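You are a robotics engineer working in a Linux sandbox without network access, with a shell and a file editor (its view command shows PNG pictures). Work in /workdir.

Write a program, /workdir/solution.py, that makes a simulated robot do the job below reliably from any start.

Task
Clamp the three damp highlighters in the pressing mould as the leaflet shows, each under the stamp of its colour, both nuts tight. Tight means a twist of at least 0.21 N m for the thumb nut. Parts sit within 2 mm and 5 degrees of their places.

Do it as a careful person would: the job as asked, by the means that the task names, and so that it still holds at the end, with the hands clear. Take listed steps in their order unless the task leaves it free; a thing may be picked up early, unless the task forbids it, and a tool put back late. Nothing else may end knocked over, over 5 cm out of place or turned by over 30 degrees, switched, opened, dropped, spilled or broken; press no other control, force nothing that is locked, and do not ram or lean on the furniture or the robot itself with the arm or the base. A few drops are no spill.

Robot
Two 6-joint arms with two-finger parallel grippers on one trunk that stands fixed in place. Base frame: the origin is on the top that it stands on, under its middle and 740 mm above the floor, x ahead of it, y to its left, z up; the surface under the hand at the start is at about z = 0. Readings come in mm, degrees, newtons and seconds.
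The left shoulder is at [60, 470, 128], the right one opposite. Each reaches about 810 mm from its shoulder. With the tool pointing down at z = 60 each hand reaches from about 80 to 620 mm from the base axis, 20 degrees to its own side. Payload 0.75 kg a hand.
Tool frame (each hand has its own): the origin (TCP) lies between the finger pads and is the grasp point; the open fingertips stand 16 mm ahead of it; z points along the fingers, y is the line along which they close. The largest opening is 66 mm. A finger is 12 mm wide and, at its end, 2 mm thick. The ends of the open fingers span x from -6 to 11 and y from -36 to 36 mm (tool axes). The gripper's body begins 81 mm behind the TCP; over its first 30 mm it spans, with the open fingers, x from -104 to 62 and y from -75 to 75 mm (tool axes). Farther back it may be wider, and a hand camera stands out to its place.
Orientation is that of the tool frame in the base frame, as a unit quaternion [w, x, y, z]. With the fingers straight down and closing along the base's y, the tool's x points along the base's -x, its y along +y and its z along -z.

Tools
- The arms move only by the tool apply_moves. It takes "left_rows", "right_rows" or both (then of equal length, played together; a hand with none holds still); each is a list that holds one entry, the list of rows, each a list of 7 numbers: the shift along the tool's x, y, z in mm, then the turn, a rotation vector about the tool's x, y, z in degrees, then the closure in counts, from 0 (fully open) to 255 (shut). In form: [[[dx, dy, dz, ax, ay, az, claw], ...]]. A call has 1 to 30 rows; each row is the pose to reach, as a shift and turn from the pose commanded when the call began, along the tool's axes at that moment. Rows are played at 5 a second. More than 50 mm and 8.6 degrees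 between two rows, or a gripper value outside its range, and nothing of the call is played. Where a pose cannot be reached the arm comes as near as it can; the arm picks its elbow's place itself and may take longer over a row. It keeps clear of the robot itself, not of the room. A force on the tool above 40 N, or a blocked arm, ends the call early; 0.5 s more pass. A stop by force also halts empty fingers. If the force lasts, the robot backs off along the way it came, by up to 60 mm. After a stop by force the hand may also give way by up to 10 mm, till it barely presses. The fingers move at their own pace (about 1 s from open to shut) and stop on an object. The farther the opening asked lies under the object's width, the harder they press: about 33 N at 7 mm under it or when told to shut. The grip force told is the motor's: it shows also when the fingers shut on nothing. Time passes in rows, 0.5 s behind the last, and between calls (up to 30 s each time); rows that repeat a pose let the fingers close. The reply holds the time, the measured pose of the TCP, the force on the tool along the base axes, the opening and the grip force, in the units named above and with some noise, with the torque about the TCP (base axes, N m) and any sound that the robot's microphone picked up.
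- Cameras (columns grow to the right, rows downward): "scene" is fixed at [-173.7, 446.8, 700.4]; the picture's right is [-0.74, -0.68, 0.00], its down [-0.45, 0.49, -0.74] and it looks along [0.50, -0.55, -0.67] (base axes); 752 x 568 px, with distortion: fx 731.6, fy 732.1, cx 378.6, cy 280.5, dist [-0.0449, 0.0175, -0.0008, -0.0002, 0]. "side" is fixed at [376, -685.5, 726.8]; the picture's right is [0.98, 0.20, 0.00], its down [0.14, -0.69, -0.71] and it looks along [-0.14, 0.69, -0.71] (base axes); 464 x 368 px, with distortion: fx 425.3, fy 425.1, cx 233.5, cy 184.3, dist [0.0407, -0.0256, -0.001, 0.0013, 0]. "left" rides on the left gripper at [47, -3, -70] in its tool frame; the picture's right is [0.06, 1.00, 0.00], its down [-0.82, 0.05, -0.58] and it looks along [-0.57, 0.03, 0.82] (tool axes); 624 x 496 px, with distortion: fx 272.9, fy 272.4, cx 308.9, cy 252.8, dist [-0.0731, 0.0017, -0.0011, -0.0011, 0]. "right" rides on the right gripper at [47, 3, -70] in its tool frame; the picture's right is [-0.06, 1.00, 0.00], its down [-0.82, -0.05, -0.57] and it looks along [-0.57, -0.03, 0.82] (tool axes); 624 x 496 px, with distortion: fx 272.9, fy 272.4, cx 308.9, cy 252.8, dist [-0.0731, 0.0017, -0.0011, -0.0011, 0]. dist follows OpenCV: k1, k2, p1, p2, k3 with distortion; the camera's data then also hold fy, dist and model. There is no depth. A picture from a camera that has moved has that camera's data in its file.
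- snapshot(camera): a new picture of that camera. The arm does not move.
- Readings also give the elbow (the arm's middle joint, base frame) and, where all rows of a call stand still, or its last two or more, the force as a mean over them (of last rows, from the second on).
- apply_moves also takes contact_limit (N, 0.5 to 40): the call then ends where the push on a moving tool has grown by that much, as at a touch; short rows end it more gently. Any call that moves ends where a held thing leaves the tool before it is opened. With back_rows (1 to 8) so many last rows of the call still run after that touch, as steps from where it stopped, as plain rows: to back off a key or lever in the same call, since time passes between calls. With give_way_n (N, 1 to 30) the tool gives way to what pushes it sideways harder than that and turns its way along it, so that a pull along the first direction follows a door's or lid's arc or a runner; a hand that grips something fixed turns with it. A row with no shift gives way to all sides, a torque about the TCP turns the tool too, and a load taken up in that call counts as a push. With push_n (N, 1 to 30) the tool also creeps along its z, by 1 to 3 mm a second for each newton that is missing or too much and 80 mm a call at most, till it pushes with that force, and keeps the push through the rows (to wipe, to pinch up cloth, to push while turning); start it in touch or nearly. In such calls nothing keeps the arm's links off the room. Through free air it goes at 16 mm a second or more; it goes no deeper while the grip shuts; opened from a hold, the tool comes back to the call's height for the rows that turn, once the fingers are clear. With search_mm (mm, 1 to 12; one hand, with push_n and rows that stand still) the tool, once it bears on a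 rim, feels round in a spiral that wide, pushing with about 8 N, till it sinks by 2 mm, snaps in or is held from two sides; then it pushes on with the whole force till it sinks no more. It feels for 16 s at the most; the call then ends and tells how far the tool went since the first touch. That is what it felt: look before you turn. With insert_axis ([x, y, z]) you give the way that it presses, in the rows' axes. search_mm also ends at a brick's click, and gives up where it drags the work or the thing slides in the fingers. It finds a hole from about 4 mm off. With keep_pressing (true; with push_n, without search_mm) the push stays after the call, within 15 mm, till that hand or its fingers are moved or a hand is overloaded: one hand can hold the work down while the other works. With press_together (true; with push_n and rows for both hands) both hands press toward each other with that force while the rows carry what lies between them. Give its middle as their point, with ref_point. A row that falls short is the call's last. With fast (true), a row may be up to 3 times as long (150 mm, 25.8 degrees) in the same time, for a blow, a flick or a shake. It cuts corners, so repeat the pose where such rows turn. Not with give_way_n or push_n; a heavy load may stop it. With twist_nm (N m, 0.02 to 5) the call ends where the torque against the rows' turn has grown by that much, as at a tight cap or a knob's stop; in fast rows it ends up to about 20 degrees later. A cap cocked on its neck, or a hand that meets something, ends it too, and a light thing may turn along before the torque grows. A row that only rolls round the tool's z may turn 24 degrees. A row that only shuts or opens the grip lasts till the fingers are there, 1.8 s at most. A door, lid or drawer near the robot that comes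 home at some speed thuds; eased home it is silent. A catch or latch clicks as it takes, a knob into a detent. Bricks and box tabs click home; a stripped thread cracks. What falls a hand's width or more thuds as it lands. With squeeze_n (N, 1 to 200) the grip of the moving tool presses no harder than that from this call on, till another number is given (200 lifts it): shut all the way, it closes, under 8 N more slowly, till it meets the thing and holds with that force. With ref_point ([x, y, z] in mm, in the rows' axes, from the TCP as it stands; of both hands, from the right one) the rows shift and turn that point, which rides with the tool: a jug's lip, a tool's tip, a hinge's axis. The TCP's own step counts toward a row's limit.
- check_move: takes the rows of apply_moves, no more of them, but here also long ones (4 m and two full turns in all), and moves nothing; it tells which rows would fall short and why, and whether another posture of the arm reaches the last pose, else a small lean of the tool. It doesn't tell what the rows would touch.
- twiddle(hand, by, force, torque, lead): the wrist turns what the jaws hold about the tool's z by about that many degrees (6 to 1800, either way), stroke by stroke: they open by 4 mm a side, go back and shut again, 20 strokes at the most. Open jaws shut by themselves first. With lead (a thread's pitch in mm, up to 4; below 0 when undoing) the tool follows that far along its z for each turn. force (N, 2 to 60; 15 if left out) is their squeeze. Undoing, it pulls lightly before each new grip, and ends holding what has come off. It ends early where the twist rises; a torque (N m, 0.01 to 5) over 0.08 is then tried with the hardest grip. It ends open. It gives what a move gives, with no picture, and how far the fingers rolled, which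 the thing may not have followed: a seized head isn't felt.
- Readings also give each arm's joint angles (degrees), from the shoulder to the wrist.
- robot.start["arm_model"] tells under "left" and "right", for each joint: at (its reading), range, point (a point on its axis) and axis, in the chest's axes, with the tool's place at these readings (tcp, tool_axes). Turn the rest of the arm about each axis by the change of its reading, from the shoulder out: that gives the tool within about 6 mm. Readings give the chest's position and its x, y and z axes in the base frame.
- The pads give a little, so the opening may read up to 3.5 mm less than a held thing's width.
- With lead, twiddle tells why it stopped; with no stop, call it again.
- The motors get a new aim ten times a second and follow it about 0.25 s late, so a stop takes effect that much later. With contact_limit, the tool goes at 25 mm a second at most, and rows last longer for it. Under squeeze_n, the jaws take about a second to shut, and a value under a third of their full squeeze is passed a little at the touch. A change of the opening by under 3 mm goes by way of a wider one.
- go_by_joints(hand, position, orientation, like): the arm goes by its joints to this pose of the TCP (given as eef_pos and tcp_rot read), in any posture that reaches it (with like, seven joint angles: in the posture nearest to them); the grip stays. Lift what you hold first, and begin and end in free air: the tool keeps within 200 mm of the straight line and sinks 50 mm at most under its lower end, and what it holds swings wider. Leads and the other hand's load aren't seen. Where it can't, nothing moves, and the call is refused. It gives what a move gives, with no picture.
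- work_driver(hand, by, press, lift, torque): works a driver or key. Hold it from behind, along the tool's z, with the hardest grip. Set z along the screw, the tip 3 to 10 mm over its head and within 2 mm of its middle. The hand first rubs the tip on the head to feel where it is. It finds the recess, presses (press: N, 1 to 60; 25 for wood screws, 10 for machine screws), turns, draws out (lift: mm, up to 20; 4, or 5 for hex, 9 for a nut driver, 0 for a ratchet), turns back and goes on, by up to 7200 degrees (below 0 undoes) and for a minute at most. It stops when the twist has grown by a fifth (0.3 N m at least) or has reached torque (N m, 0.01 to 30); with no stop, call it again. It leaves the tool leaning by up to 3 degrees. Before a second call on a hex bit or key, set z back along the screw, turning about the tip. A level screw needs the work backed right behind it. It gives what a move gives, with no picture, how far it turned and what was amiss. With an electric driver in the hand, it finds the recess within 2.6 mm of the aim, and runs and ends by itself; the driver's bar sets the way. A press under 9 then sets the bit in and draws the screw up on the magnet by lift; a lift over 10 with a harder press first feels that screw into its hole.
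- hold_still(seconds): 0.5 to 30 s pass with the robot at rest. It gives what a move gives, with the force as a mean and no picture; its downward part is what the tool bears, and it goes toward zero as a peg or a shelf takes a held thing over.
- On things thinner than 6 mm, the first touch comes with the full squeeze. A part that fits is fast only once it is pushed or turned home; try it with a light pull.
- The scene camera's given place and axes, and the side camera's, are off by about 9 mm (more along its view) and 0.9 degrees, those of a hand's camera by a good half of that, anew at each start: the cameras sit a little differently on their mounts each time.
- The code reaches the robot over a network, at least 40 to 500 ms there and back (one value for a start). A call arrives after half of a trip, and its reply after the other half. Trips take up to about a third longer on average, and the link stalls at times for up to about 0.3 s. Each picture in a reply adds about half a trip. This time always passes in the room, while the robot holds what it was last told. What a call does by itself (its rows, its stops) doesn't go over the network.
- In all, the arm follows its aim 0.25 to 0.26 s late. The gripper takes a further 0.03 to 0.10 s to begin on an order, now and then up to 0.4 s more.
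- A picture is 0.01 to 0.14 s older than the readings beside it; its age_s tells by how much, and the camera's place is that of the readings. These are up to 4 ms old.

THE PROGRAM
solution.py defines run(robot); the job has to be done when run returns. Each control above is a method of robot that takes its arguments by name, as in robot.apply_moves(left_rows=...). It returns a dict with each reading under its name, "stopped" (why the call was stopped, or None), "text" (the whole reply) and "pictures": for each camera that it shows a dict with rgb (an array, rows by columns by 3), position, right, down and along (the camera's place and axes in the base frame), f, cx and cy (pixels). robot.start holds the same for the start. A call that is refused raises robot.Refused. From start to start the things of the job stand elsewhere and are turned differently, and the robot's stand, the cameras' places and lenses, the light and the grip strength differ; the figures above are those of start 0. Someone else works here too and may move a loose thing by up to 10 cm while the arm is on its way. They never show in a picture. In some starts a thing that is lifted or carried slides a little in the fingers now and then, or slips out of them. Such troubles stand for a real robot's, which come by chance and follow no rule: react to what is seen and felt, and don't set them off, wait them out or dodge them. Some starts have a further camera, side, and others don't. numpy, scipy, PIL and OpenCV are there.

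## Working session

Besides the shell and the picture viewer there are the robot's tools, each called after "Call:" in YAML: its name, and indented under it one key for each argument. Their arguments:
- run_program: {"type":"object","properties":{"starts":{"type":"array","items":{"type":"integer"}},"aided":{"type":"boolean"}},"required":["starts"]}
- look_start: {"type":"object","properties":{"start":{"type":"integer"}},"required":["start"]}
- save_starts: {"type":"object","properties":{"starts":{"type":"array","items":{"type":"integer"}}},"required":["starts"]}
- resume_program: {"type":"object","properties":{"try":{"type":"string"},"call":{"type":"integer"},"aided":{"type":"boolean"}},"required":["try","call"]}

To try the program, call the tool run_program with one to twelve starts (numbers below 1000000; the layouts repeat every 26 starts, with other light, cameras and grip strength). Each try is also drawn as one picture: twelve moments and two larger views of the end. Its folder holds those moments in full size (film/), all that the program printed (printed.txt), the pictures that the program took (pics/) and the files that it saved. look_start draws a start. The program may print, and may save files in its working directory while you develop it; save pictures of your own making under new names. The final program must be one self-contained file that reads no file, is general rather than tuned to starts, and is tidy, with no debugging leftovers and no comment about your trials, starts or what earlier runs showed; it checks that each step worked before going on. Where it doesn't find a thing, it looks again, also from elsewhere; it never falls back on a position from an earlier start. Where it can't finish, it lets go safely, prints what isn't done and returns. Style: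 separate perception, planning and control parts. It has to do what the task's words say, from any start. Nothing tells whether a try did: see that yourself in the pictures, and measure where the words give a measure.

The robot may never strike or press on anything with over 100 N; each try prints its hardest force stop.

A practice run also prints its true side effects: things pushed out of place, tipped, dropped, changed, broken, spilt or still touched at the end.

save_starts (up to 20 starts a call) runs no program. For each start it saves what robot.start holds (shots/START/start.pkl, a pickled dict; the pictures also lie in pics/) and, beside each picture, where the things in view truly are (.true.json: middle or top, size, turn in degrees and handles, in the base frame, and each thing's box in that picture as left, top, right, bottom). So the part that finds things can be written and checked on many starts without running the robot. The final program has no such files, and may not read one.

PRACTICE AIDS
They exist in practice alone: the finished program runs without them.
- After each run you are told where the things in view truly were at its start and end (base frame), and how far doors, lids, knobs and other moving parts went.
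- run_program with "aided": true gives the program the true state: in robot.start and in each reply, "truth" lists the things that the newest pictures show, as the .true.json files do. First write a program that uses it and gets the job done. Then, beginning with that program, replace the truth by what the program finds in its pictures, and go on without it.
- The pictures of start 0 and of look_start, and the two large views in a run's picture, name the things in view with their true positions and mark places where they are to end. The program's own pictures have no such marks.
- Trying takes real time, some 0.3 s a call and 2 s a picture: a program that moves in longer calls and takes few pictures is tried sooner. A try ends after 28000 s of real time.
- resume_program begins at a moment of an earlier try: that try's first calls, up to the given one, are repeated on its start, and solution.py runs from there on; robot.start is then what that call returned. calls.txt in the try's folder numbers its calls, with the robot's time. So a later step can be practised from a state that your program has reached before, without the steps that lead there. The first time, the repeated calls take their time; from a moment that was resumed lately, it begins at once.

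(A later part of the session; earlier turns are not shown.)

```bash
cd /workdir; cat src/c_vision.py
```

```text
# --------------------------------------------------------------------------------------
# Perception: pictures, edges and fitting
# --------------------------------------------------------------------------------------


FINE = 4.5   # pixels; from farther off edges are sought by colour class, not by contrast


class Frame:
    """A pose that is estimated, with how far off it may be."""

    def __init__(self, frame, spread=(1, 1, 1, 1, 1, 1)):
        self.pose, self.spread = frame, np.array(spread, float)

    def adjust(self, change):
        if self.pose is not None:
            self.pose = nudged(self.pose, change)


class Thing(Frame):
    """Its pose is in the base frame, or in the tool frame of its holder."""

    def __init__(self, name, shape, frame=None, holder=None):
        super().__init__(frame)
        self.name, self.shape, self.holder = name, shape, holder

    def place(self, picture):
        return picture.tool() @ self.pose if self.holder else self.pose


class ArmError:
    """How the true tool pose differs from the one read: joint zeros, sag and the foot's place."""

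    def __init__(self, kinematics):
        self.kinematics = kinematics
        self.spread = np.array([2, 2.5, 2.5, 2.5, 2.5, 2.5, 0.5, 0.5, 1.5, 1.5, 1.5])
        self.values = np.zeros(11)

    def adjust(self, change):
        self.values = self.values + change

    def joint_map(self, joints):
        tool, points, _ = self.kinematics.chain(joints)
        levers = np.linalg.norm(tool[:2, 3] - points[1:3, :2], axis=1) / 400
        return np.c_[np.eye(6), np.eye(6)[:, 1:3] * (levers - 1)]

    def corrected(self, read, joints):
        """The true tool pose, and how it changes with this error's values."""
        mapping = self.joint_map(joints)
        true, jacobian = self.kinematics.jacobian(joints + mapping @ self.values[:8])
        tool = pose(self.values[8:]) @ true @ inverse(self.kinematics.forward(joints)) @ read
        return tool, np.c_[jacobian @ mapping, np.eye(6)[:, :3]]


class Eye:
    """A hand's camera with all that is estimated about it and about its arm."""

    def __init__(self, start, hand):
        shot = start["pictures"][hand]
        self.hand, self.kinematics = hand, Kinematics(start, hand)
        self.error = ArmError(self.kinematics)
        axes = np.array([shot["right"], shot["down"], shot["along"]], float).T
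        camera = pose(shot["position"], rotation(rotation_vector(axes)))
        self.mount = Frame(inverse(read_pose(start, hand)) @ camera, (5, 5, 5, 2, 2, 2))
        self.grey = self.commonest_grey(shot["rgb"])

    @staticmethod
    def commonest_grey(rgb):
        colours = rgb[:len(rgb) * 2 // 5:3, ::3].reshape(-1, 3).astype(float)
        plain = colours[(np.hypot(*hue(colours)) < 0.16) & (colours.max(1) > 20)]
        return np.median(plain if len(plain) else colours, axis=0)


def read_pose(reply, hand):
    return quaternion_pose(reply[hand + "_eef_pos"], reply[hand + "_tcp_rot"])


def read_joints(reply, hand, kinematics):
    return np.array(reply[hand + "_joint angles"], float)[kinematics.used]


class Picture:
    """A hand camera's picture with the readings that belong to it."""

    def __init__(self, eye, shot, reply):
        self.eye, self.rgb = eye, np.ascontiguousarray(shot["rgb"], np.uint8)
        self.focal = np.array([shot["f"], shot.get("fy", shot["f"])], float)
        self.centre = np.array([shot["cx"], shot["cy"]], float)
        self.distortion = np.array(shot.get("dist", np.zeros(5)), float)
        self.read = read_pose(reply, eye.hand)
        self.joints = read_joints(reply, eye.hand, eye.kinematics)
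        self.opening = reply[eye.hand + "_gripper_width"]
        self.slack = Frame(np.eye(4), (0.5, 0.5, 0.5, 0.12, 0.12, 0.12))
        self.fingers = [Thing("finger", finger_shape(side), pose((0, side * self.opening / 2, 0)),
                              eye.hand) for side in (-1, 1)]
        self.refresh()

    def refresh(self):
        """Takes over the newest estimates."""
        tool, self.arm_jacobian = self.eye.error.corrected(self.read, self.joints)
        self.true_tool = nudged(tool, difference(self.slack.pose, np.eye(4)))
        self.camera = self.true_tool @ self.eye.mount.pose

    def tool(self):
        return self.true_tool

    def project(self, points):
        """The pixels of points in the base frame, and which of them lie in the picture."""
        local = (points - self.camera[:3, 3]) @ self.camera[:3, :3]
        depth = np.maximum(local[..., 2], 1e-3)
        x, y = local[..., 0] / depth, local[..., 1] / depth
        square = np.minimum(x * x + y * y, 4.0)
        k1, k2, p1, p2, k3 = self.distortion
        gain = 1 + square * (k1 + square * (k2 + square * k3))
        pixels = np.stack([x * gain + 2 * p1 * x * y + p2 * (square + 2 * x * x),
                           y * gain + 2 * p2 * x * y + p1 * (square + 2 * y * y)], -1)
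        pixels = pixels * self.focal + self.centre
        limit = np.array(self.rgb.shape[1::-1]) - 4
        return pixels, (square < 3.2) & (pixels > 3).all(-1) & (pixels < limit).all(-1)

    def colours(self, pixels):
        """The colours at a 2D array of pixels, as multiples of the board's grey."""
        sampled = cv2.remap(self.rgb, np.float32(pixels), None, cv2.INTER_LINEAR,
                            borderMode=cv2.BORDER_REPLICATE)
        return sampled / np.float32(self.eye.grey)

    def behind_fingers(self, points, margin):
        """Which points lie within so many pixels of a finger's outline, or inside it."""
        def flat(local):
            return local[..., :2] / np.maximum(local[..., 2:], 1e-3) * self.focal

        seen, result = flat(transform(inverse(self.camera), points)), False
        for side in (-1, 1):
            corners = FINGER_HULL * (1, side, 1) + (0, side * self.opening / 2, 0)
            corners = flat(transform(inverse(self.eye.mount.pose), corners))
            hull = cv2.convexHull(np.float32(corners))[:, 0]
            normals = unit(np.roll(hull, -1, 0) - hull)[:, ::-1] * (1, -1)
            result = result | (seen @ normals.T < (hull * normals).sum(1) + margin).all(-1)
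        return result

    def hidden(self, points, others, margin):
        """Which points have a finger or one of the other things in front of them."""
        result = self.behind_fingers(points, 3.0)
        for other in others:
            to_local = inverse(other.place(self))
            eye, local = transform(to_local, self.camera[:3, 3]), transform(to_local, points)
            for area, low, high in other.shape.solids:
                below = np.flatnonzero((local[:, 2] < high - 1) & ~result)
                if len(below) and eye[2] > high:
                    start = np.maximum(local[below, 2:], low)
                    levels = start + (high - start) * np.linspace(0, 1, 2 + int(high - low) // 5)
                    share = (levels - local[below, 2:]) / (eye[2] - local[below, 2:])
                    passed = local[below, None] + share[..., None] * (eye - local[below, None])
                    result[below] = area.distance(passed).min(1) < margin
        return result


@dataclass
class Sighting:
    """A thing's edge points in one picture, and how far each lies from the edge that was seen."""
    picture: Picture
    thing: Thing
    points: np.ndarray
    gradients: np.ndarray
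    errors: np.ndarray
    telling: np.ndarray

    def jacobians(self):
        """How the errors change with each of the estimates."""
        def about(frame):
            return np.c_[self.gradients, np.cross(self.points - frame[:3, 3], self.gradients) * RAD]

        picture, tool = self.picture, self.picture.tool()
        tool_axes = np.kron(np.eye(2), tool[:3, :3])
        result = {picture.eye.mount: -about(picture.camera) @ tool_axes}
        if self.thing.holder:
            result[self.thing] = about(self.thing.place(picture)) @ tool_axes
        else:
            result[self.thing] = about(self.thing.pose)
            result[picture.slack] = -about(tool)
            result[picture.eye.error] = -about(tool) @ picture.arm_jacobian
        return result


def edge_offsets(picture, pixels, normals, material, reach):
    """How far along each normal the edge is seen; infinite where there is none."""
    coarse = reach > FINE
    step = max(0.4, reach / 25)
    offsets = step * np.arange(-int(reach / step) - 8, int(reach / step) + 9)
    line = pixels[:, None] + offsets[:, None] * normals[:, None]
    across = (normals[:, ::-1] * (0.8, -0.8))[:, None]
    colours = picture.colours(np.concatenate([line - across, line, line + across]))
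    colours = colours.reshape(3, len(pixels), -1, 3).mean(0)
    profile = material.likeness(colours) if coarse else colours @ np.array(material.contrast)
    blur = max(0.9 / step, 2.0)
    if material.profile == "line":
        strength = np.abs(ndimage.gaussian_filter1d(profile, blur, order=2)) * 2 / step ** 2
    else:
        strength = -ndimage.gaussian_filter1d(profile, blur, order=1) / step
    if material.profile == "any step":
        strength = np.abs(strength)
    before, middle, after = strength[:, :-2], strength[:, 1:-1], strength[:, 2:]
    peaks = (middle > before) & (middle >= after) & (np.abs(offsets[1:-1]) <= reach)
    peaks &= middle > (0.13 / (blur * step) if coarse else 0.025)
    best = (peaks * middle * np.exp(-(offsets[1:-1] / reach) ** 2)).argmax(1)
    rows = np.arange(len(best)), best
    bend = np.minimum(before[rows] - 2 * middle[rows] + after[rows], -1e-9)
    found = offsets[best + 1] + step * (before[rows] - after[rows]) / (2 * bend)
    return np.where(peaks[rows], found, np.inf)


def sight(picture, thing, others, reach):
    """Looks for a thing's edges within so many pixels of where its pose puts them."""
    place, eye = thing.place(picture), picture.camera[:3, 3]
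    edges = [edge for edge in thing.shape.edges
             if (edge.material.likeness if reach > FINE else edge.material.contrast)]
    points = transform(place, np.vstack([edge.points for edge in edges]))
    tangents = np.vstack([edge.tangents for edge in edges]) @ place[:3, :3].T
    outward = np.vstack([edge.outward for edge in edges]) @ place[:3, :3].T
    owner = np.repeat(np.arange(len(edges)), [len(edge.points) for edge in edges])
    sides = np.array([edge.side for edge in edges])[owner]
    facing = (unit(eye - points) * outward).sum(1)
    pixels, shown = picture.project(points)
    shown &= np.where(sides == "far", facing < 0, np.where(sides == "near", facing > 0, True))
    if thing not in picture.fingers:
        shown[shown] = ~picture.hidden(points[shown], others, 1.5)
    points, tangents, outward, owner, pixels = (
        array[shown] for array in (points, tangents, outward, owner, pixels))
    sideways = unit(np.cross(tangents, points - eye))
    sideways *= np.sign((sideways * outward).sum(1))[:, None]
    normals = unit(picture.project(points + 0.1 * tangents)[0] - pixels)[:, ::-1] * (1, -1)
    scale = ((picture.project(points + 0.1 * sideways)[0] - pixels) * normals).sum(1) / 0.1
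    normals *= np.sign(scale)[:, None]
    offsets = np.full(len(points), np.inf)
    for material in {edge.material for edge in edges}:
        chosen = np.array([edge.material is material for edge in edges])[owner]
        if chosen.any():
            offsets[chosen] = edge_offsets(picture, pixels[chosen], normals[chosen], material, reach)
    telling = np.array([edge.material.likeness is not None for edge in edges])[owner]
    return Sighting(picture, thing, points, sideways * np.abs(scale)[:, None], -offsets, telling)


class Estimate:
    """A Gaussian belief about some unknowns, which sightings improve."""

    def __init__(self, unknowns):
        self.unknowns = list(unknowns)
        self.covariance = np.diag(np.concatenate([item.spread for item in unknowns]) ** 2)

    def columns(self, passing=()):
        unknowns = self.unknowns + list(passing)
        ends = np.cumsum([len(item.spread) for item in unknowns])
        return {item: slice(end - len(item.spread), end) for item, end in zip(unknowns, ends)}

    def loosen(self, unknown, spread):
        span = self.columns()[unknown]
        self.covariance[span, span] += np.diag(np.square(spread))

    def fit(self, look, reaches, passing=()):
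        """Fits to look(reach) at shrinking reaches; passing unknowns are forgotten afterwards.

        Returns by how many standard deviations the result departs from the belief before."""
        columns, kept = self.columns(passing), len(self.covariance)
        prior = np.linalg.inv(block_diag(self.covariance, *[np.diag(item.spread ** 2)
                                                            for item in passing]))
        total, information = np.zeros(len(prior)), prior
        for reach in reaches:
            rows, errors = [np.zeros((0, len(prior)))], [np.zeros(0)]
            for sighting in look(reach):
                seen = np.isfinite(sighting.errors)
                rows.append(np.zeros((seen.sum(), len(prior))))
                errors.append(sighting.errors[seen])
                for item, jacobian in sighting.jacobians().items():
                    if item in columns:
                        rows[-1][:, columns[item]] = jacobian[seen]
            rows, errors, step = np.vstack(rows), np.concatenate(errors), np.zeros(len(prior))
            for scale in np.maximum(reach * np.array([0.8, 0.5, 0.3, 0.2, 0.15]), 0.45):
                weights = (1 + ((errors + rows @ step) / scale) ** 2 / 2) ** -2 / (1.5 * scale) ** 2
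                information = prior + rows.T @ (rows * weights[:, None])
                step = -np.linalg.solve(information, prior @ total + rows.T @ (weights * errors))
            total += step
            for item, span in columns.items():
                item.adjust(step[span])
        self.covariance = np.linalg.inv(information)[:kept, :kept]
        return float(np.sqrt(total @ prior @ total))


def support(sightings):
    """The share of the telling edge points that lie on a seen edge, and their number."""
    errors = np.concatenate([sighting.errors[sighting.telling] for sighting in sightings])
    return float((np.abs(errors) < 1.2).sum() / max(len(errors), 1)), len(errors)


class Plan:
    """What some pictures show of a window on the table, drawn as seen from above."""

    def __init__(self, pictures, window, ground, cell):
        xs, ys = np.arange(window[0], window[1], cell), np.arange(window[2], window[3], cell)
        self.grid = np.stack(np.meshgrid(xs, ys, indexing="ij"), -1)
        self.pictures, self.cell, self.floor = pictures, cell, ground(self.grid)
        self.level, self.views = None, []

    def layer(self, material, z):
        """How much each cell looks like the material at that height, from -0.4 to 0.6."""
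        if z != self.level:
            self.level, self.views = z, []
            points = np.dstack([self.grid, self.floor + z])
            for picture in self.pictures:
                pixels, shown = picture.project(points)
                shown[shown] = ~picture.behind_fingers(points[shown], 3.0)
                weights = unit(picture.camera[:3, 3] - points[shown])[:, 2] ** 3
                self.views.append((shown, weights, picture.colours(pixels)[shown]))
        total, weight = np.zeros(self.floor.shape), np.full(self.floor.shape, 0.01)
        for shown, weights, colours in self.views:
            total[shown] += weights * (material.likeness(colours) - 0.4)
            weight[shown] += weights
        return np.float32(total / weight)

    def candidates(self, shape, taken=False):
        """Level poses of a shape with their scores, best first; taken cells are left out."""
        keys = sorted({(patch.material, patch.z) for patch in shape.patches}, key=lambda k: k[1])
        layers = {key: self.layer(*key) for key in keys}
        span = int((np.hypot(shape.footprint.half_x, shape.footprint.half_y) + 36) / self.cell)
        steps = np.arange(-span, span + 1) * self.cell
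        offsets = np.stack(np.meshgrid(steps, steps, indexing="ij"), -1)
        best, best_yaw = np.full(self.floor.shape, -9.0), np.zeros(self.floor.shape)
        for yaw in shape.yaws:
            local, kernels = offsets @ rotation((0, 0, yaw))[:2, :2], dict.fromkeys(keys, 0.0)
            for patch in shape.patches:
                away = patch.area.distance(local)
                inside = (away > patch.band[0]) & (away <= patch.band[1])
                kernels[patch.material, patch.z] += inside * patch.weight / max(inside.sum(), 1)
            score = sum(cv2.filter2D(layers[key], -1, np.float32(kernels[key]),
                                     borderType=cv2.BORDER_CONSTANT) for key in keys)
            best_yaw[score > best] = yaw
            best = np.maximum(best, score)
        best[taken] = -9
        while best.max() > 0.15:
            index = np.unravel_index(best.argmax(), best.shape)
            yield best[index], level_pose(*self.grid[index], self.floor[index], best_yaw[index])
            best[np.linalg.norm(self.grid - self.grid[index], axis=-1) < 20] = -9
```

```bash
cd /workdir; cat src/d_scene.py
```

```text
# --------------------------------------------------------------------------------------
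# Perception: the scene
# --------------------------------------------------------------------------------------

HANDS = ("left", "right")
WORKSPACE = (20, 640, -500, 400)
FIRM = 0.01


class Scene:
    """Where the things are, and how the arms and their cameras err."""

    def __init__(self, start):
        self.eyes = {hand: Eye(start, hand) for hand in HANDS}
        self.board = Thing("board", board_shape())
        self.mould = Thing("mould base", mould_shape())
        self.leaflet = Thing("leaflet", leaflet_shape())
        self.pans = {colour: Thing(colour + " pan", pan_shape(colour)) for colour in POCKETS}
        self.plate = Thing("guide plate", plate_shape())
        self.stamps = {colour: Thing(colour + " stamp", stamp_shape(colour)) for colour in POCKETS}
        self.bar = Thing("clamp bar", bar_shape())
        self.nuts = [Thing(name, nut_shape()) for name in ("first nut", "second nut")]
        self.parts = [*self.pans.values(), self.plate, *self.stamps.values(), self.bar, *self.nuts]
        self.fixtures = [Thing("post", post_shape(), np.eye(4))] + [
            Thing("arm's foot", foot_shape(), pose((*eye.kinematics.shoulder[:2], 0)))
            for eye in self.eyes.values()]
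        self.log, self.pedestals = [], []
        self.board.spread = np.array([30, 30, FIRM, FIRM, FIRM, 5])
        self.mould.spread = np.array([10, 10, 0.3, 0.05, 0.05, 3])
        self.estimate = Estimate([self.board, self.mould] + [
            item for eye in self.eyes.values() for item in (eye.error, eye.mount)])

    def known(self, hand=None):
        """The things whose place is known, with what this hand holds."""
        return [thing for thing in [self.mould, self.leaflet] + self.parts
                if thing.pose is not None and thing.holder in (None, hand)]

    def ground(self, points):
        """The height of the table or board under points."""
        if self.board.pose is None:
            return np.zeros(points.shape[:-1])
        local = (points[..., :2] - self.board.pose[:2, 3]) @ self.board.pose[:2, :2]
        return BOARD_TOP * (self.board.shape.footprint.distance(local) < 0)

    def sightings(self, pictures, things, reach, fingers=False):
        result = []
        for picture in pictures:
            picture.refresh()
            for thing in things + (picture.fingers if fingers and picture.opening > 60 else []):
                others = [other for other in self.known(picture.eye.hand) if other is not thing]
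                result.append(sight(picture, thing, others, reach))
        return result

    def fit_landmarks(self, pictures, things, reaches, fingers=False):
        return self.estimate.fit(lambda reach: self.sightings(pictures, things, reach, fingers),
                                 reaches, [picture.slack for picture in pictures])

    def calibrate(self, pictures):
        """Finds board and mould in some overviews, and with them each arm's errors."""
        prior = self.estimate.covariance
        self.fit_landmarks(pictures, [], (40, 25, 15, 8, 4), fingers=True)
        found = next(Plan(pictures, WORKSPACE, self.ground, 8).candidates(self.board.shape), None)
        if not found:
            return False
        self.board.pose = found[1]
        self.fit_landmarks(pictures, [self.board], (40, 25, 14, 8, 4, 3))
        self.balance(pictures)
        window = self.window(self.board, 200)
        if not any(self.find(self.mould, Plan([picture], window, self.ground, 2.5))
                   for picture in pictures):
            return False
        self.mould.pose = level_pose(*self.mould.pose[:2, 3], BOARD_TOP, yaw_of(self.mould.pose))
        self.estimate.covariance = prior
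        self.fit_landmarks(pictures, [self.board, self.mould], (10, 6, 4, 3, 2), fingers=True)
        return support(self.sightings(pictures, [self.mould], 2))[0] > 0.7

    def balance(self, pictures):
        """Takes the board's colour in each camera as its grey."""
        grid = np.stack(np.meshgrid(np.arange(-270, 271, 10), np.arange(-130, 131, 10), [BOARD_TOP]), -1)
        points = transform(self.board.pose, grid[:, :, 0])
        for eye in self.eyes.values():
            own, colours = [picture for picture in pictures if picture.eye is eye], []
            for picture in own:
                pixels, shown = picture.project(points)
                colours.append(picture.colours(pixels)[shown & ~picture.behind_fingers(points, 3.0)])
            eye.grey = eye.grey * np.median(np.vstack(colours), axis=0)

    def register(self, picture):
        self.fit_landmarks([picture], [self.board, self.mould], (8, 4, 2.5, 2))

    @staticmethod
    def window(thing, radius):
        x, y = thing.pose[:2, 3]
        return x - radius, x + radius, y - radius, y + radius

    def refine(self, thing, pictures, spread, error):
        """Fits one thing that is at most about so far off; returns the support for the result."""
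        pixels = max(error * picture.focal[0] / distance(picture.camera, thing.place(picture))
                     for picture in pictures)
        reaches = [reach for reach in (pixels, 0.7 * pixels, 0.4 * pixels) if reach > FINE]
        thing.spread = np.array(spread, float)
        Estimate([thing]).fit(lambda reach: self.sightings(pictures, [thing], reach),
                              reaches + [5, 4, 2.5, 2])
        share, count = support(self.sightings(pictures, [thing], 2))
        return share * min(count / 25, 1)

    def on_edge(self, thing):
        """Whether it lies across the board's edge, where it may be tipped."""
        outline = thing.shape.footprint.outline(5.0)[0]
        points = transform(inverse(self.board.pose) @ thing.pose, np.c_[outline, 0 * outline[:, 0]])
        away = self.board.shape.footprint.distance(points)
        return away.min() < 1 and away.max() > -1

    def is_tipped(self, thing):
        return self.on_edge(thing) and tilt_of(thing.pose) > 5

    def relocate(self, thing, pictures, spread=None):
        """Fits a thing that is roughly known to close pictures."""
        if spread is None and self.on_edge(thing):
            spread = (5, 5, 4, 10, 10, 4)
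        elif spread is None:
            spread, position = (5, 5, 0.6, 0.5, 0.5, 4), thing.pose[:3, 3]
            floor = self.ground(position)
            if abs(position[2] - floor) < 4:
                position = (*position[:2], floor)
            else:
                spread = (5, 5, 4, 0.5, 0.5, 4)
            thing.pose = level_pose(*position, yaw_of(thing.pose))
        return self.refine(thing, pictures, spread, 5)

    def relocate_held(self, thing, picture):
        return self.refine(thing, [picture], (2, 0.5, 1.0, 1.5, 3, 1.5), 5)

    def taken(self, thing, points):
        """Where a thing cannot lie because another one does, or the robot stands there."""
        result = np.zeros(points.shape[:-1], bool)
        for other in self.known() + self.fixtures:
            if other is not thing:
                local = (points - other.pose[:2, 3]) @ other.pose[:2, :2]
                result |= other.shape.solids[0][0].distance(local) < 5
        return result

    def find(self, thing, plan):
        """Searches a plan for a thing; where it is not found, its place becomes unknown."""
        thing.pose, best = None, (0.0, None)
        found = plan.candidates(thing.shape, self.taken(thing, plan.grid))
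        for score, frame in itertools.islice(found, 6):
            if best[0] > score + 0.9:
                break
            thing.pose = frame
            top = transform(frame, [(0, 0, thing.shape.height / 2)])
            pictures = [picture for picture in plan.pictures if picture.project(top)[1][0]]
            share = self.refine(thing, pictures or plan.pictures, (8, 8, 5, 6, 6, 5), 9)
            self.log.append((thing.name, score, share, thing.pose))
            if share > 0.6 and score + share > max(best[0], 1.1):
                best = score + share, thing.pose
        thing.pose = best[1]
        return thing.pose is not None
```

```bash
cd /workdir; cat src/e_plan.py src/f_control.py
```

```text
# --------------------------------------------------------------------------------------
# Planning
# --------------------------------------------------------------------------------------

DOWN = np.diag([-1.0, 1.0, -1.0])


class Setback(Exception):
    """A step did not work; the part is looked for and tried again."""


class Failure(Exception):
    """The job cannot be finished."""


@dataclass(frozen=True)
class Handling:
    """How a kind of part is held."""
    width: float          # between the pads
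    opening: float        # on the way down
    tip_height: float     # of the fingertips over the part's underside
    squeeze: float
    turns: tuple          # of the tool about the part's axis
    leans: tuple          # of the tool about its closing line
    pad_x: float = 3.0    # where the part's axis lies across the pads


ANY_TURN = tuple(range(0, 360, 15))
PAN_GRIP = Handling(44, 58, 3.2, 14, ANY_TURN, (0, -8, 8))
PLATE_GRIP = Handling(56, 66, 2.5, 30, (0, 180), (0, -7, 7, -14, 14, -21, 21))
STAMP_GRIP = Handling(20, 40, 14, 25, ANY_TURN, (0, -8, 8, -16, 16))
BAR_GRIP = Handling(26, 44, 2.5, 30, (0, 180), (0, -7, 7, -14, 14, -21, 21))
NUT_GRIP = Handling(30, 46, 3.5, 25, ANY_TURN, (0,), 0.0)


@dataclass
class Step:
    """One part and its seat in the mould's frame; it first meets the mould entry above it."""
    part: Thing
    handling: Handling
    seat: np.ndarray
    entry: float


def assembly_steps(scene):
    powder = POCKET_FLOOR + 8
    steps = [Step(scene.pans[colour], PAN_GRIP, pose((x, 0, POCKET_FLOOR)),
                  MOULD_TOP - POCKET_FLOOR) for colour, x in POCKETS.items()]
    steps += [Step(scene.plate, PLATE_GRIP, pose((0, 0, MOULD_TOP)), STUD_TOP - MOULD_TOP)]
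    steps += [Step(scene.stamps[colour], STAMP_GRIP, pose((x, 0, powder)), MOULD_TOP + 12 - powder)
              for colour, x in POCKETS.items()]
    steps += [Step(scene.bar, BAR_GRIP, pose((0, 0, powder + 32)), STUD_TOP - powder - 32)]
    return steps + [Step(nut, NUT_GRIP, pose((x, 0, STUD_TOP)), 0)
                    for nut, x in zip(scene.nuts, STUDS)]


def tool_pose(x, y, z, yaw=0.0, lean=0.0):
    """The fingers point down; at yaw 0 the camera is on the robot's side and looks ahead."""
    return pose((x, y, z), rotation((0, 0, yaw)) @ rotation((0, lean, 0)) @ DOWN)


def grip_of(handling, lean):
    """The tool's pose in the frame of the part that it holds."""
    return tool_pose(0, 0, handling.tip_height, 0, lean) @ pose((-handling.pad_x, 0, -FINGERTIP[2]))


def gripper_points(opening):
    def slab(xs, ys, z, count):
        grid = np.meshgrid(np.linspace(*xs, count[0]), np.linspace(*ys, count[1]), [z])
        return np.stack(grid, -1).reshape(-1, 3)

    finger = np.vstack([slab((-1 - 0.33 * back, 9.5 + 0.26 * back),
                             (opening / 2, opening / 2 + 2 + 0.45 * back), 16 - back, (4, 2))
                        for back in (0, 7, 15, 25, 37, 50, 65, 80)])
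    return np.vstack([finger, finger * (1, -1, 1), slab((-28, 28), (-75, 75), -81, (4, 9)),
                      slab((-104, -45), (-22, 22), -81, (4, 3)),
                      slab((36, 68), (-22, 22), -55, (3, 3)),
                      slab((-104, 62), (-25, 25), -130, (6, 2)),
                      slab((-45, 45), (-45, 45), -200, (3, 3))])


class Planner:
    """Chooses hands, grips, free spots and ways that keep clear of what is known."""

    def __init__(self, scene):
        self.scene = scene

    def clearance(self, points, ignored=None):
        """The least distance from the things, for each set of points."""
        result = np.full(len(points), 60.0)
        for thing in self.scene.known() + self.scene.fixtures + self.scene.pedestals:
            if thing is not ignored:
                local = transform(inverse(thing.pose), points)
                for area, _, high in thing.shape.solids:
                    low = local[..., 2] < high + 60
                    away = np.full(low.shape, 60.0)
                    away[low] = np.hypot(np.maximum(area.distance(local[low]), 0),
                                         np.maximum(local[low][:, 2] - high, 0))
                    result = np.minimum(result, away.min(1))
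        return result

    def bearing(self, hand, position):
        x, y = position[:2] - self.scene.eyes[hand].kinematics.shoulder[:2]
        return np.arctan2(y, x) / RAD

    def twist(self, hand, tool):
        """About how far the wrist is rolled from its middle."""
        heading = np.arctan2(tool[1, 1], tool[0, 1]) / RAD - 90
        return wrap(heading - self.bearing(hand, tool[:3, 3]))

    def spare_reach(self, hand, tool):
        return self.scene.eyes[hand].kinematics.spare_reach(tool)

    def within_reach(self, hand, tool):
        """The pose, drawn toward the shoulder if the arm is too short for it."""
        inward = -rotation((0, 0, self.bearing(hand, tool[:3, 3])))[:, 0]
        while self.spare_reach(hand, tool) < 14 and tool[2, 3] < 400:
            tool = shifted(tool, *3 * inward)
        return tool

    def best_turn(self, hand, frame, grip, step, opening, rise):
        """The cheapest of the part's equal poses at a frame, for this hand and grip."""
        frames = [frame @ pose(turn=(0, 0, turn)) for turn in step.handling.turns]
        tools = [frame @ grip for frame in frames]
        reach = np.array([self.spare_reach(hand, shifted(tool, z=rise)) for tool in tools])
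        twist = np.abs([self.twist(hand, tool) for tool in tools])
        if reach.max() < 12:
            return np.inf, None
        points = gripper_points(opening)
        room = self.clearance(np.array([transform(tool, points) for tool in tools]), step.part)
        costs = (np.maximum(16 - room, 0) ** 2 / 10 + np.maximum(40 - reach, 0) ** 2 / 100
                 + (twist / 90) ** 2 + 100 * (room < 1))
        costs[(reach < 12) | (twist > 162)] = np.inf
        return costs.min(), frames[costs.argmin()]

    def transfer(self, step, source, goal, rise, hands=HANDS):
        """The cheapest way to take the part between two frames: cost, hand, grip, part's frame."""
        options = [(np.inf, None, None, None)]
        for hand, lean in itertools.product(hands, step.handling.leans):
            grip = grip_of(step.handling, lean)
            taking, frame = self.best_turn(hand, source, grip, step, step.handling.opening, 35)
            if np.isfinite(taking):
                leaving = self.best_turn(hand, goal, grip, step, step.handling.width + 8, rise)[0]
                options.append((taking + leaving + 0.45 * abs(lean), hand, grip, frame))
        return min(options, key=lambda option: option[0])

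    def free_spots(self, part, count=6):
        """Level places on the board with room round the part, nearest to the mould first."""
        board, mould = self.scene.board, self.scene.mould
        outline = part.shape.footprint.outline(8.0)[0]
        outline = np.vstack([np.c_[outline * scale, np.zeros(len(outline))] for scale in (1, 0.5)])
        spots = [level_pose(*transform(board.pose, (x, y, 0))[:2], BOARD_TOP, yaw_of(mould.pose))
                 for x in range(-240, 241, 20) for y in range(-110, 111, 10)]
        points = np.array([transform(spot, outline) for spot in spots])
        inside = board.shape.footprint.distance(transform(inverse(board.pose), points)).max(1)
        room = self.clearance(points, part)
        costs = [distance(spot, mould.pose) + 0.5 * spot[0, 3] - 3 * min(free, 30)
                 for spot, free in zip(spots, room)]
        chosen = []
        for index in np.argsort(costs):
            if room[index] > 8 and inside[index] < -4 and len(chosen) < count:
                if all(distance(spots[index], other) > 35 for other in chosen):
                    chosen.append(spots[index])
        return chosen

    def between(self, hand, start, goal, shares):
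        """Poses on the straight way between two; the wrist rolls the way that it can."""
        twists = np.array([self.twist(hand, tool) for tool in (start, goal)])
        first, last = (rotation((0, 0, -twist - self.bearing(hand, tool[:3, 3]))) @ tool[:3, :3]
                       for twist, tool in zip(twists, (start, goal)))
        tipping, result = rotation_vector(last @ first.T), []
        for share in shares:
            position = start[:3, 3] + share * (goal[:3, 3] - start[:3, 3])
            yaw = self.bearing(hand, position) + twists @ (1 - share, share)
            result.append(pose(position, rotation((0, 0, yaw)) @ rotation(share * tipping) @ first))
        return result

    def route(self, hand, start, goal, opening, held=None):
        """The corners of the lowest clear way; a carried part stays near the table."""
        body = gripper_points(opening)
        if held:
            outline = held.shape.footprint.outline(7.0)[0]
            outline = np.vstack([outline, outline * (1, 0.4)])
            body = np.vstack([body, transform(held.pose, np.c_[outline, np.zeros(len(outline))])])
        mould = self.scene.mould.pose
        detours = [[]]
        if held and mould is not None:
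            along = [transform(inverse(mould), tool[:3, 3])[0] for tool in (start, goal)]
            for side in (-75, 75):
                spots = [transform(mould, (x, side, 0)) for x in along]
                detours += [spots[1:], spots]
        margin = 13 if held else 22
        for height in max(start[2, 3], goal[2, 3]) + np.array([0, 8, 16, 28, 42, 60, 80, 110, 150]):
            for detour in detours:
                shares = np.linspace(0, 1, len(detour) + 2)
                corners = self.between(hand, start, goal, shares)
                for corner, spot in zip(corners[1:], detour):
                    corner[:2, 3] = spot[:2]
                for corner in corners:
                    corner[2, 3] = height
                corners = [start] + [self.within_reach(hand, tool) for tool in corners] + [goal]
                if self.is_clear(hand, corners, body, margin):
                    return corners
        raise Setback("there is no clear way for the " + hand + " hand")

    def is_clear(self, hand, corners, body, margin):
        tools = []
        for start, goal in zip(corners, corners[1:]):
            length = distance(start, goal) + 1.5 * abs(self.twist(hand, goal) - self.twist(hand, start))
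            tools += self.between(hand, start, goal, np.linspace(0, 1, 2 + int(length / 14)))
        points = np.array([transform(tool, body) for tool in tools])
        swept = [np.linalg.norm(points[..., :2] - points[end, :, :2], axis=-1).max(1)
                 for end in (0, -1)]
        room = np.minimum(self.clearance(points), (points[..., 2] - self.scene.ground(points)).min(1))
        return bool((np.maximum(room, 0) >= np.minimum(margin, 0.6 * np.minimum(*swept)) - 0.5).all())

# --------------------------------------------------------------------------------------
# Control
# --------------------------------------------------------------------------------------

FULL_OPENING = 66.0
FULL_SQUEEZE = 200


class Link:
    """The robot and its newest readings."""

    def __init__(self, robot):
        self.robot, self.reply = robot, robot.start

    def call(self, name, **arguments):
        self.reply = getattr(self.robot, name)(**arguments)
        return self.reply


class Friction:
    """By how much a joint's command has to lead it; side is the way it goes, 0 for holding."""

    def __init__(self, kinematics):
        self.kinematics = kinematics
        self.learnt = {1: np.zeros(6), -1: np.zeros(6)}

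    def lead(self, joints, side):
        tool, points, _ = self.kinematics.chain(joints)
        outward = unit(points[4, :2] - points[1, :2])
        upper, fore, hand = np.diff([*points[[1, 2, 4], :2], tool[:2, 3]], axis=0) @ outward / 300
        load = upper + 0.52 * fore + 0.45 * hand
        sag = np.array([0, -1.16 * load, -0.31 * fore - 0.23 * hand, 0, -1.2 * hand, 0])
        play = np.array([0.12, 0.63 + 0.45 * load, 0.38, 0.09, 0.17, 0.14])
        return (sag + side * play
                + (1 + side) / 2 * self.learnt[1] + (1 - side) / 2 * self.learnt[-1])

    def learn(self, shortfall, side, gain):
        for way, values in self.learnt.items():
            values += gain * np.clip(shortfall, -0.6, 0.6) * np.abs(side) * (0.8 + 0.2 * way * side)
            np.clip(values, -0.9, 0.9, out=values)


class Arm:
    """Brings a hand to true poses, leading each joint by as much as its friction holds it back."""

    def __init__(self, link, eye, planner):
        self.link, self.eye, self.planner = link, eye, planner
        self.hand, self.kinematics = eye.hand, eye.kinematics
        self.friction, self.side = Friction(self.kinematics), np.zeros(6)
        self.command = self.joints() + 0.78 * self.friction.lead(self.joints(), self.side)
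        self.claw, self.held, self.last_picture = 0.0, None, None

    def reading(self, name):
        return self.link.reply[self.hand + "_" + name]

    def opening(self):
        return self.reading("gripper_width")

    def joints(self):
        reply = self.link.reply
        return self.kinematics.solve(read_pose(reply, self.hand),
                                     read_joints(reply, self.hand, self.kinematics))

    def tool_at(self, joints):
        """The true pose at these readings; the last picture corrects it nearby."""
        read = self.kinematics.forward(joints)
        tool, picture = self.eye.error.corrected(read, joints)[0], self.last_picture
        if picture is None:
            return tool
        apart = difference(read, picture.read) / (120, 120, 120, 40, 40, 40)
        return nudged(tool, difference(picture.slack.pose, np.eye(4)) * np.exp(-apart @ apart))

    def tool(self):
        return self.tool_at(self.joints())

    def joints_for(self, goal, joints):
        """The readings, near the given ones, at which the tool truly has this pose."""
        for _ in range(2):
            read = self.kinematics.forward(joints)
            joints = self.kinematics.solve(read @ inverse(self.tool_at(joints)) @ goal, joints)
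        return joints

    def picture(self):
        shot = self.link.robot.snapshot(camera=self.hand)["pictures"][self.hand]
        self.last_picture = Picture(self.eye, shot, self.link.reply)
        return self.last_picture

    def play(self, rows, goal, **options):
        """Plays rows that end at the given joint command; returns whether all were played."""
        rows = [[*map(float, row), self.claw] for row in rows]
        reply = self.link.call("apply_moves", **{self.hand + "_rows": [rows]}, **options)
        if reply["stopped"] or "short" in reply["text"]:
            self.command, self.side = self.joints(), np.zeros(6)
            return False
        self.command = goal
        return True

    def send(self, commands, **options):
        """Plays joint commands as rows."""
        steps = []
        for goal in commands:
            start = steps[-1] if steps else self.command
            change = difference(self.kinematics.forward(goal), self.kinematics.forward(start))
            count = 1 + int(max(np.linalg.norm(change[:3]) / 45, np.linalg.norm(change[3:]) / 8.3))
            steps += list(np.linspace(start, goal, count + 1)[1:])
        for first in range(0, len(steps), 30):
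            chunk, to_tool = steps[first:first + 30], inverse(self.kinematics.forward(self.command))
            moves = [to_tool @ self.kinematics.forward(step) for step in chunk]
            if not self.play([(*move[:3, 3], *rotation_vector(move[:3, :3])) for move in moves],
                             chunk[-1], **options):
                return False
        return True

    def follow(self, goals, learning=0.0):
        """Goes through true poses, one a row. In free air it may learn how far the joints trail."""
        joints = start = self.joints()
        commands, side, run = [], self.side, np.zeros(6)
        for goal in goals:
            change = self.joints_for(goal, joints) - joints
            joints = joints + change
            run = np.where(change * run < 0, 0, run) + change
            side = np.where(np.abs(run) > (0.04, 0.09, 0.12, 0.04, 0.06, 0.06), np.sign(run), side)
            commands.append(joints + self.friction.lead(joints, side))
        if not self.send(commands + commands[-1:]):
            return False
        self.side = side
        if np.linalg.norm(self.reading("contact_force")) < 14:
            self.friction.learn(joints - self.joints(), side, learning)
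        return True

    def line(self, start, goal, pace):
        """Poses on the straight way to a goal, at up to pace mm a row."""
        roll = abs(self.planner.twist(self.hand, goal) - self.planner.twist(self.hand, start))
        tip = np.linalg.norm(goal[:3, 2] - start[:3, 2]) / RAD
        rows = max(distance(start, goal) / pace, roll / 7, tip / 4)
        shares = np.linspace(0, 1, int(1.15 * rows) + 2)[1:]
        return self.planner.between(self.hand, start, goal, shares - np.sin(2 * np.pi * shares) / 16)

    def move(self, corners, pace=22.0, learning=0.3):
        goals, start = [], self.tool()
        for corner in corners:
            if np.linalg.norm(difference(corner, start)) > 1 or corner is corners[-1]:
                goals += self.line(start, corner, pace)
                start = corner
        return self.follow(goals, learning)

    def leaning(self, goal, point):
        """The goal, leant about a point of the tool so that the wrist can stay over where it is.

        The wrist's joints have the least friction, so they make the small corrections."""
        wrist, pivot = transform(goal, [self.kinematics.wrist_in_tool, point])
        offset = (transform(self.tool(), self.kinematics.wrist_in_tool) - wrist) * (1, 1, 0)
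        offset *= min(1.0, 2.0 / max(np.linalg.norm(offset), 1e-6))
        turn = np.cross(wrist - pivot, offset) / np.sum((wrist - pivot) ** 2) / RAD
        return pose(pivot, turn) @ pose(-pivot) @ goal

    def miss(self, goal, point):
        """How far sideways a point of the tool is from its goal, and the tool's turn from it."""
        tool = self.tool()
        return (np.linalg.norm((transform(tool, point) - transform(goal, point))[:2]),
                abs(difference(goal, tool)[5]))

    def creep(self, goal, point, heights, tolerance):
        """Comes down in small steps to the last height over a goal, with a point dead on."""
        for height in heights:
            self.move([self.leaning(shifted(goal, z=height), point)], 4, 0.5)
        for _ in range(4):
            if np.hypot(*np.multiply(self.miss(goal, point), (1, 1.2))) < tolerance:
                break
            height = np.clip(difference(self.tool(), goal)[2], heights[-1] - 1, heights[-1] + 1)
            self.follow([self.leaning(shifted(goal, z=height), point)], 0.5)

    def travel(self, goal):
        """Goes to a pose by a clear way."""
        route = self.planner.route(self.hand, self.tool(), goal, self.opening(), self.held)
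        if not self.move(route[1:], 20.0 if self.held else 32.0) or distance(self.tool(), goal) > 25:
            raise Setback("the " + self.hand + " hand was stopped on its way")

    def relax(self):
        """Stops pushing on anything and stays where it is."""
        joints, self.side = self.joints(), np.zeros(6)
        return self.send([joints + self.friction.lead(joints, self.side)])

    def roll(self, angle, pace, **options):
        """Turns the hand about its own axis, at up to pace degrees a row."""
        angles = np.linspace(0, angle, int(np.ceil(abs(angle) / pace)) + 1)[1:]
        return self.play([(0, 0, 0, 0, 0, turn) for turn in angles],
                         self.command + np.eye(6)[5] * angle, **options)

    def set_opening(self, opening, squeeze=FULL_SQUEEZE):
        self.claw = float(np.clip(255 * (1 - opening / FULL_OPENING), 0, 255))
        return self.play([np.zeros(6)], self.command, squeeze_n=squeeze)
```

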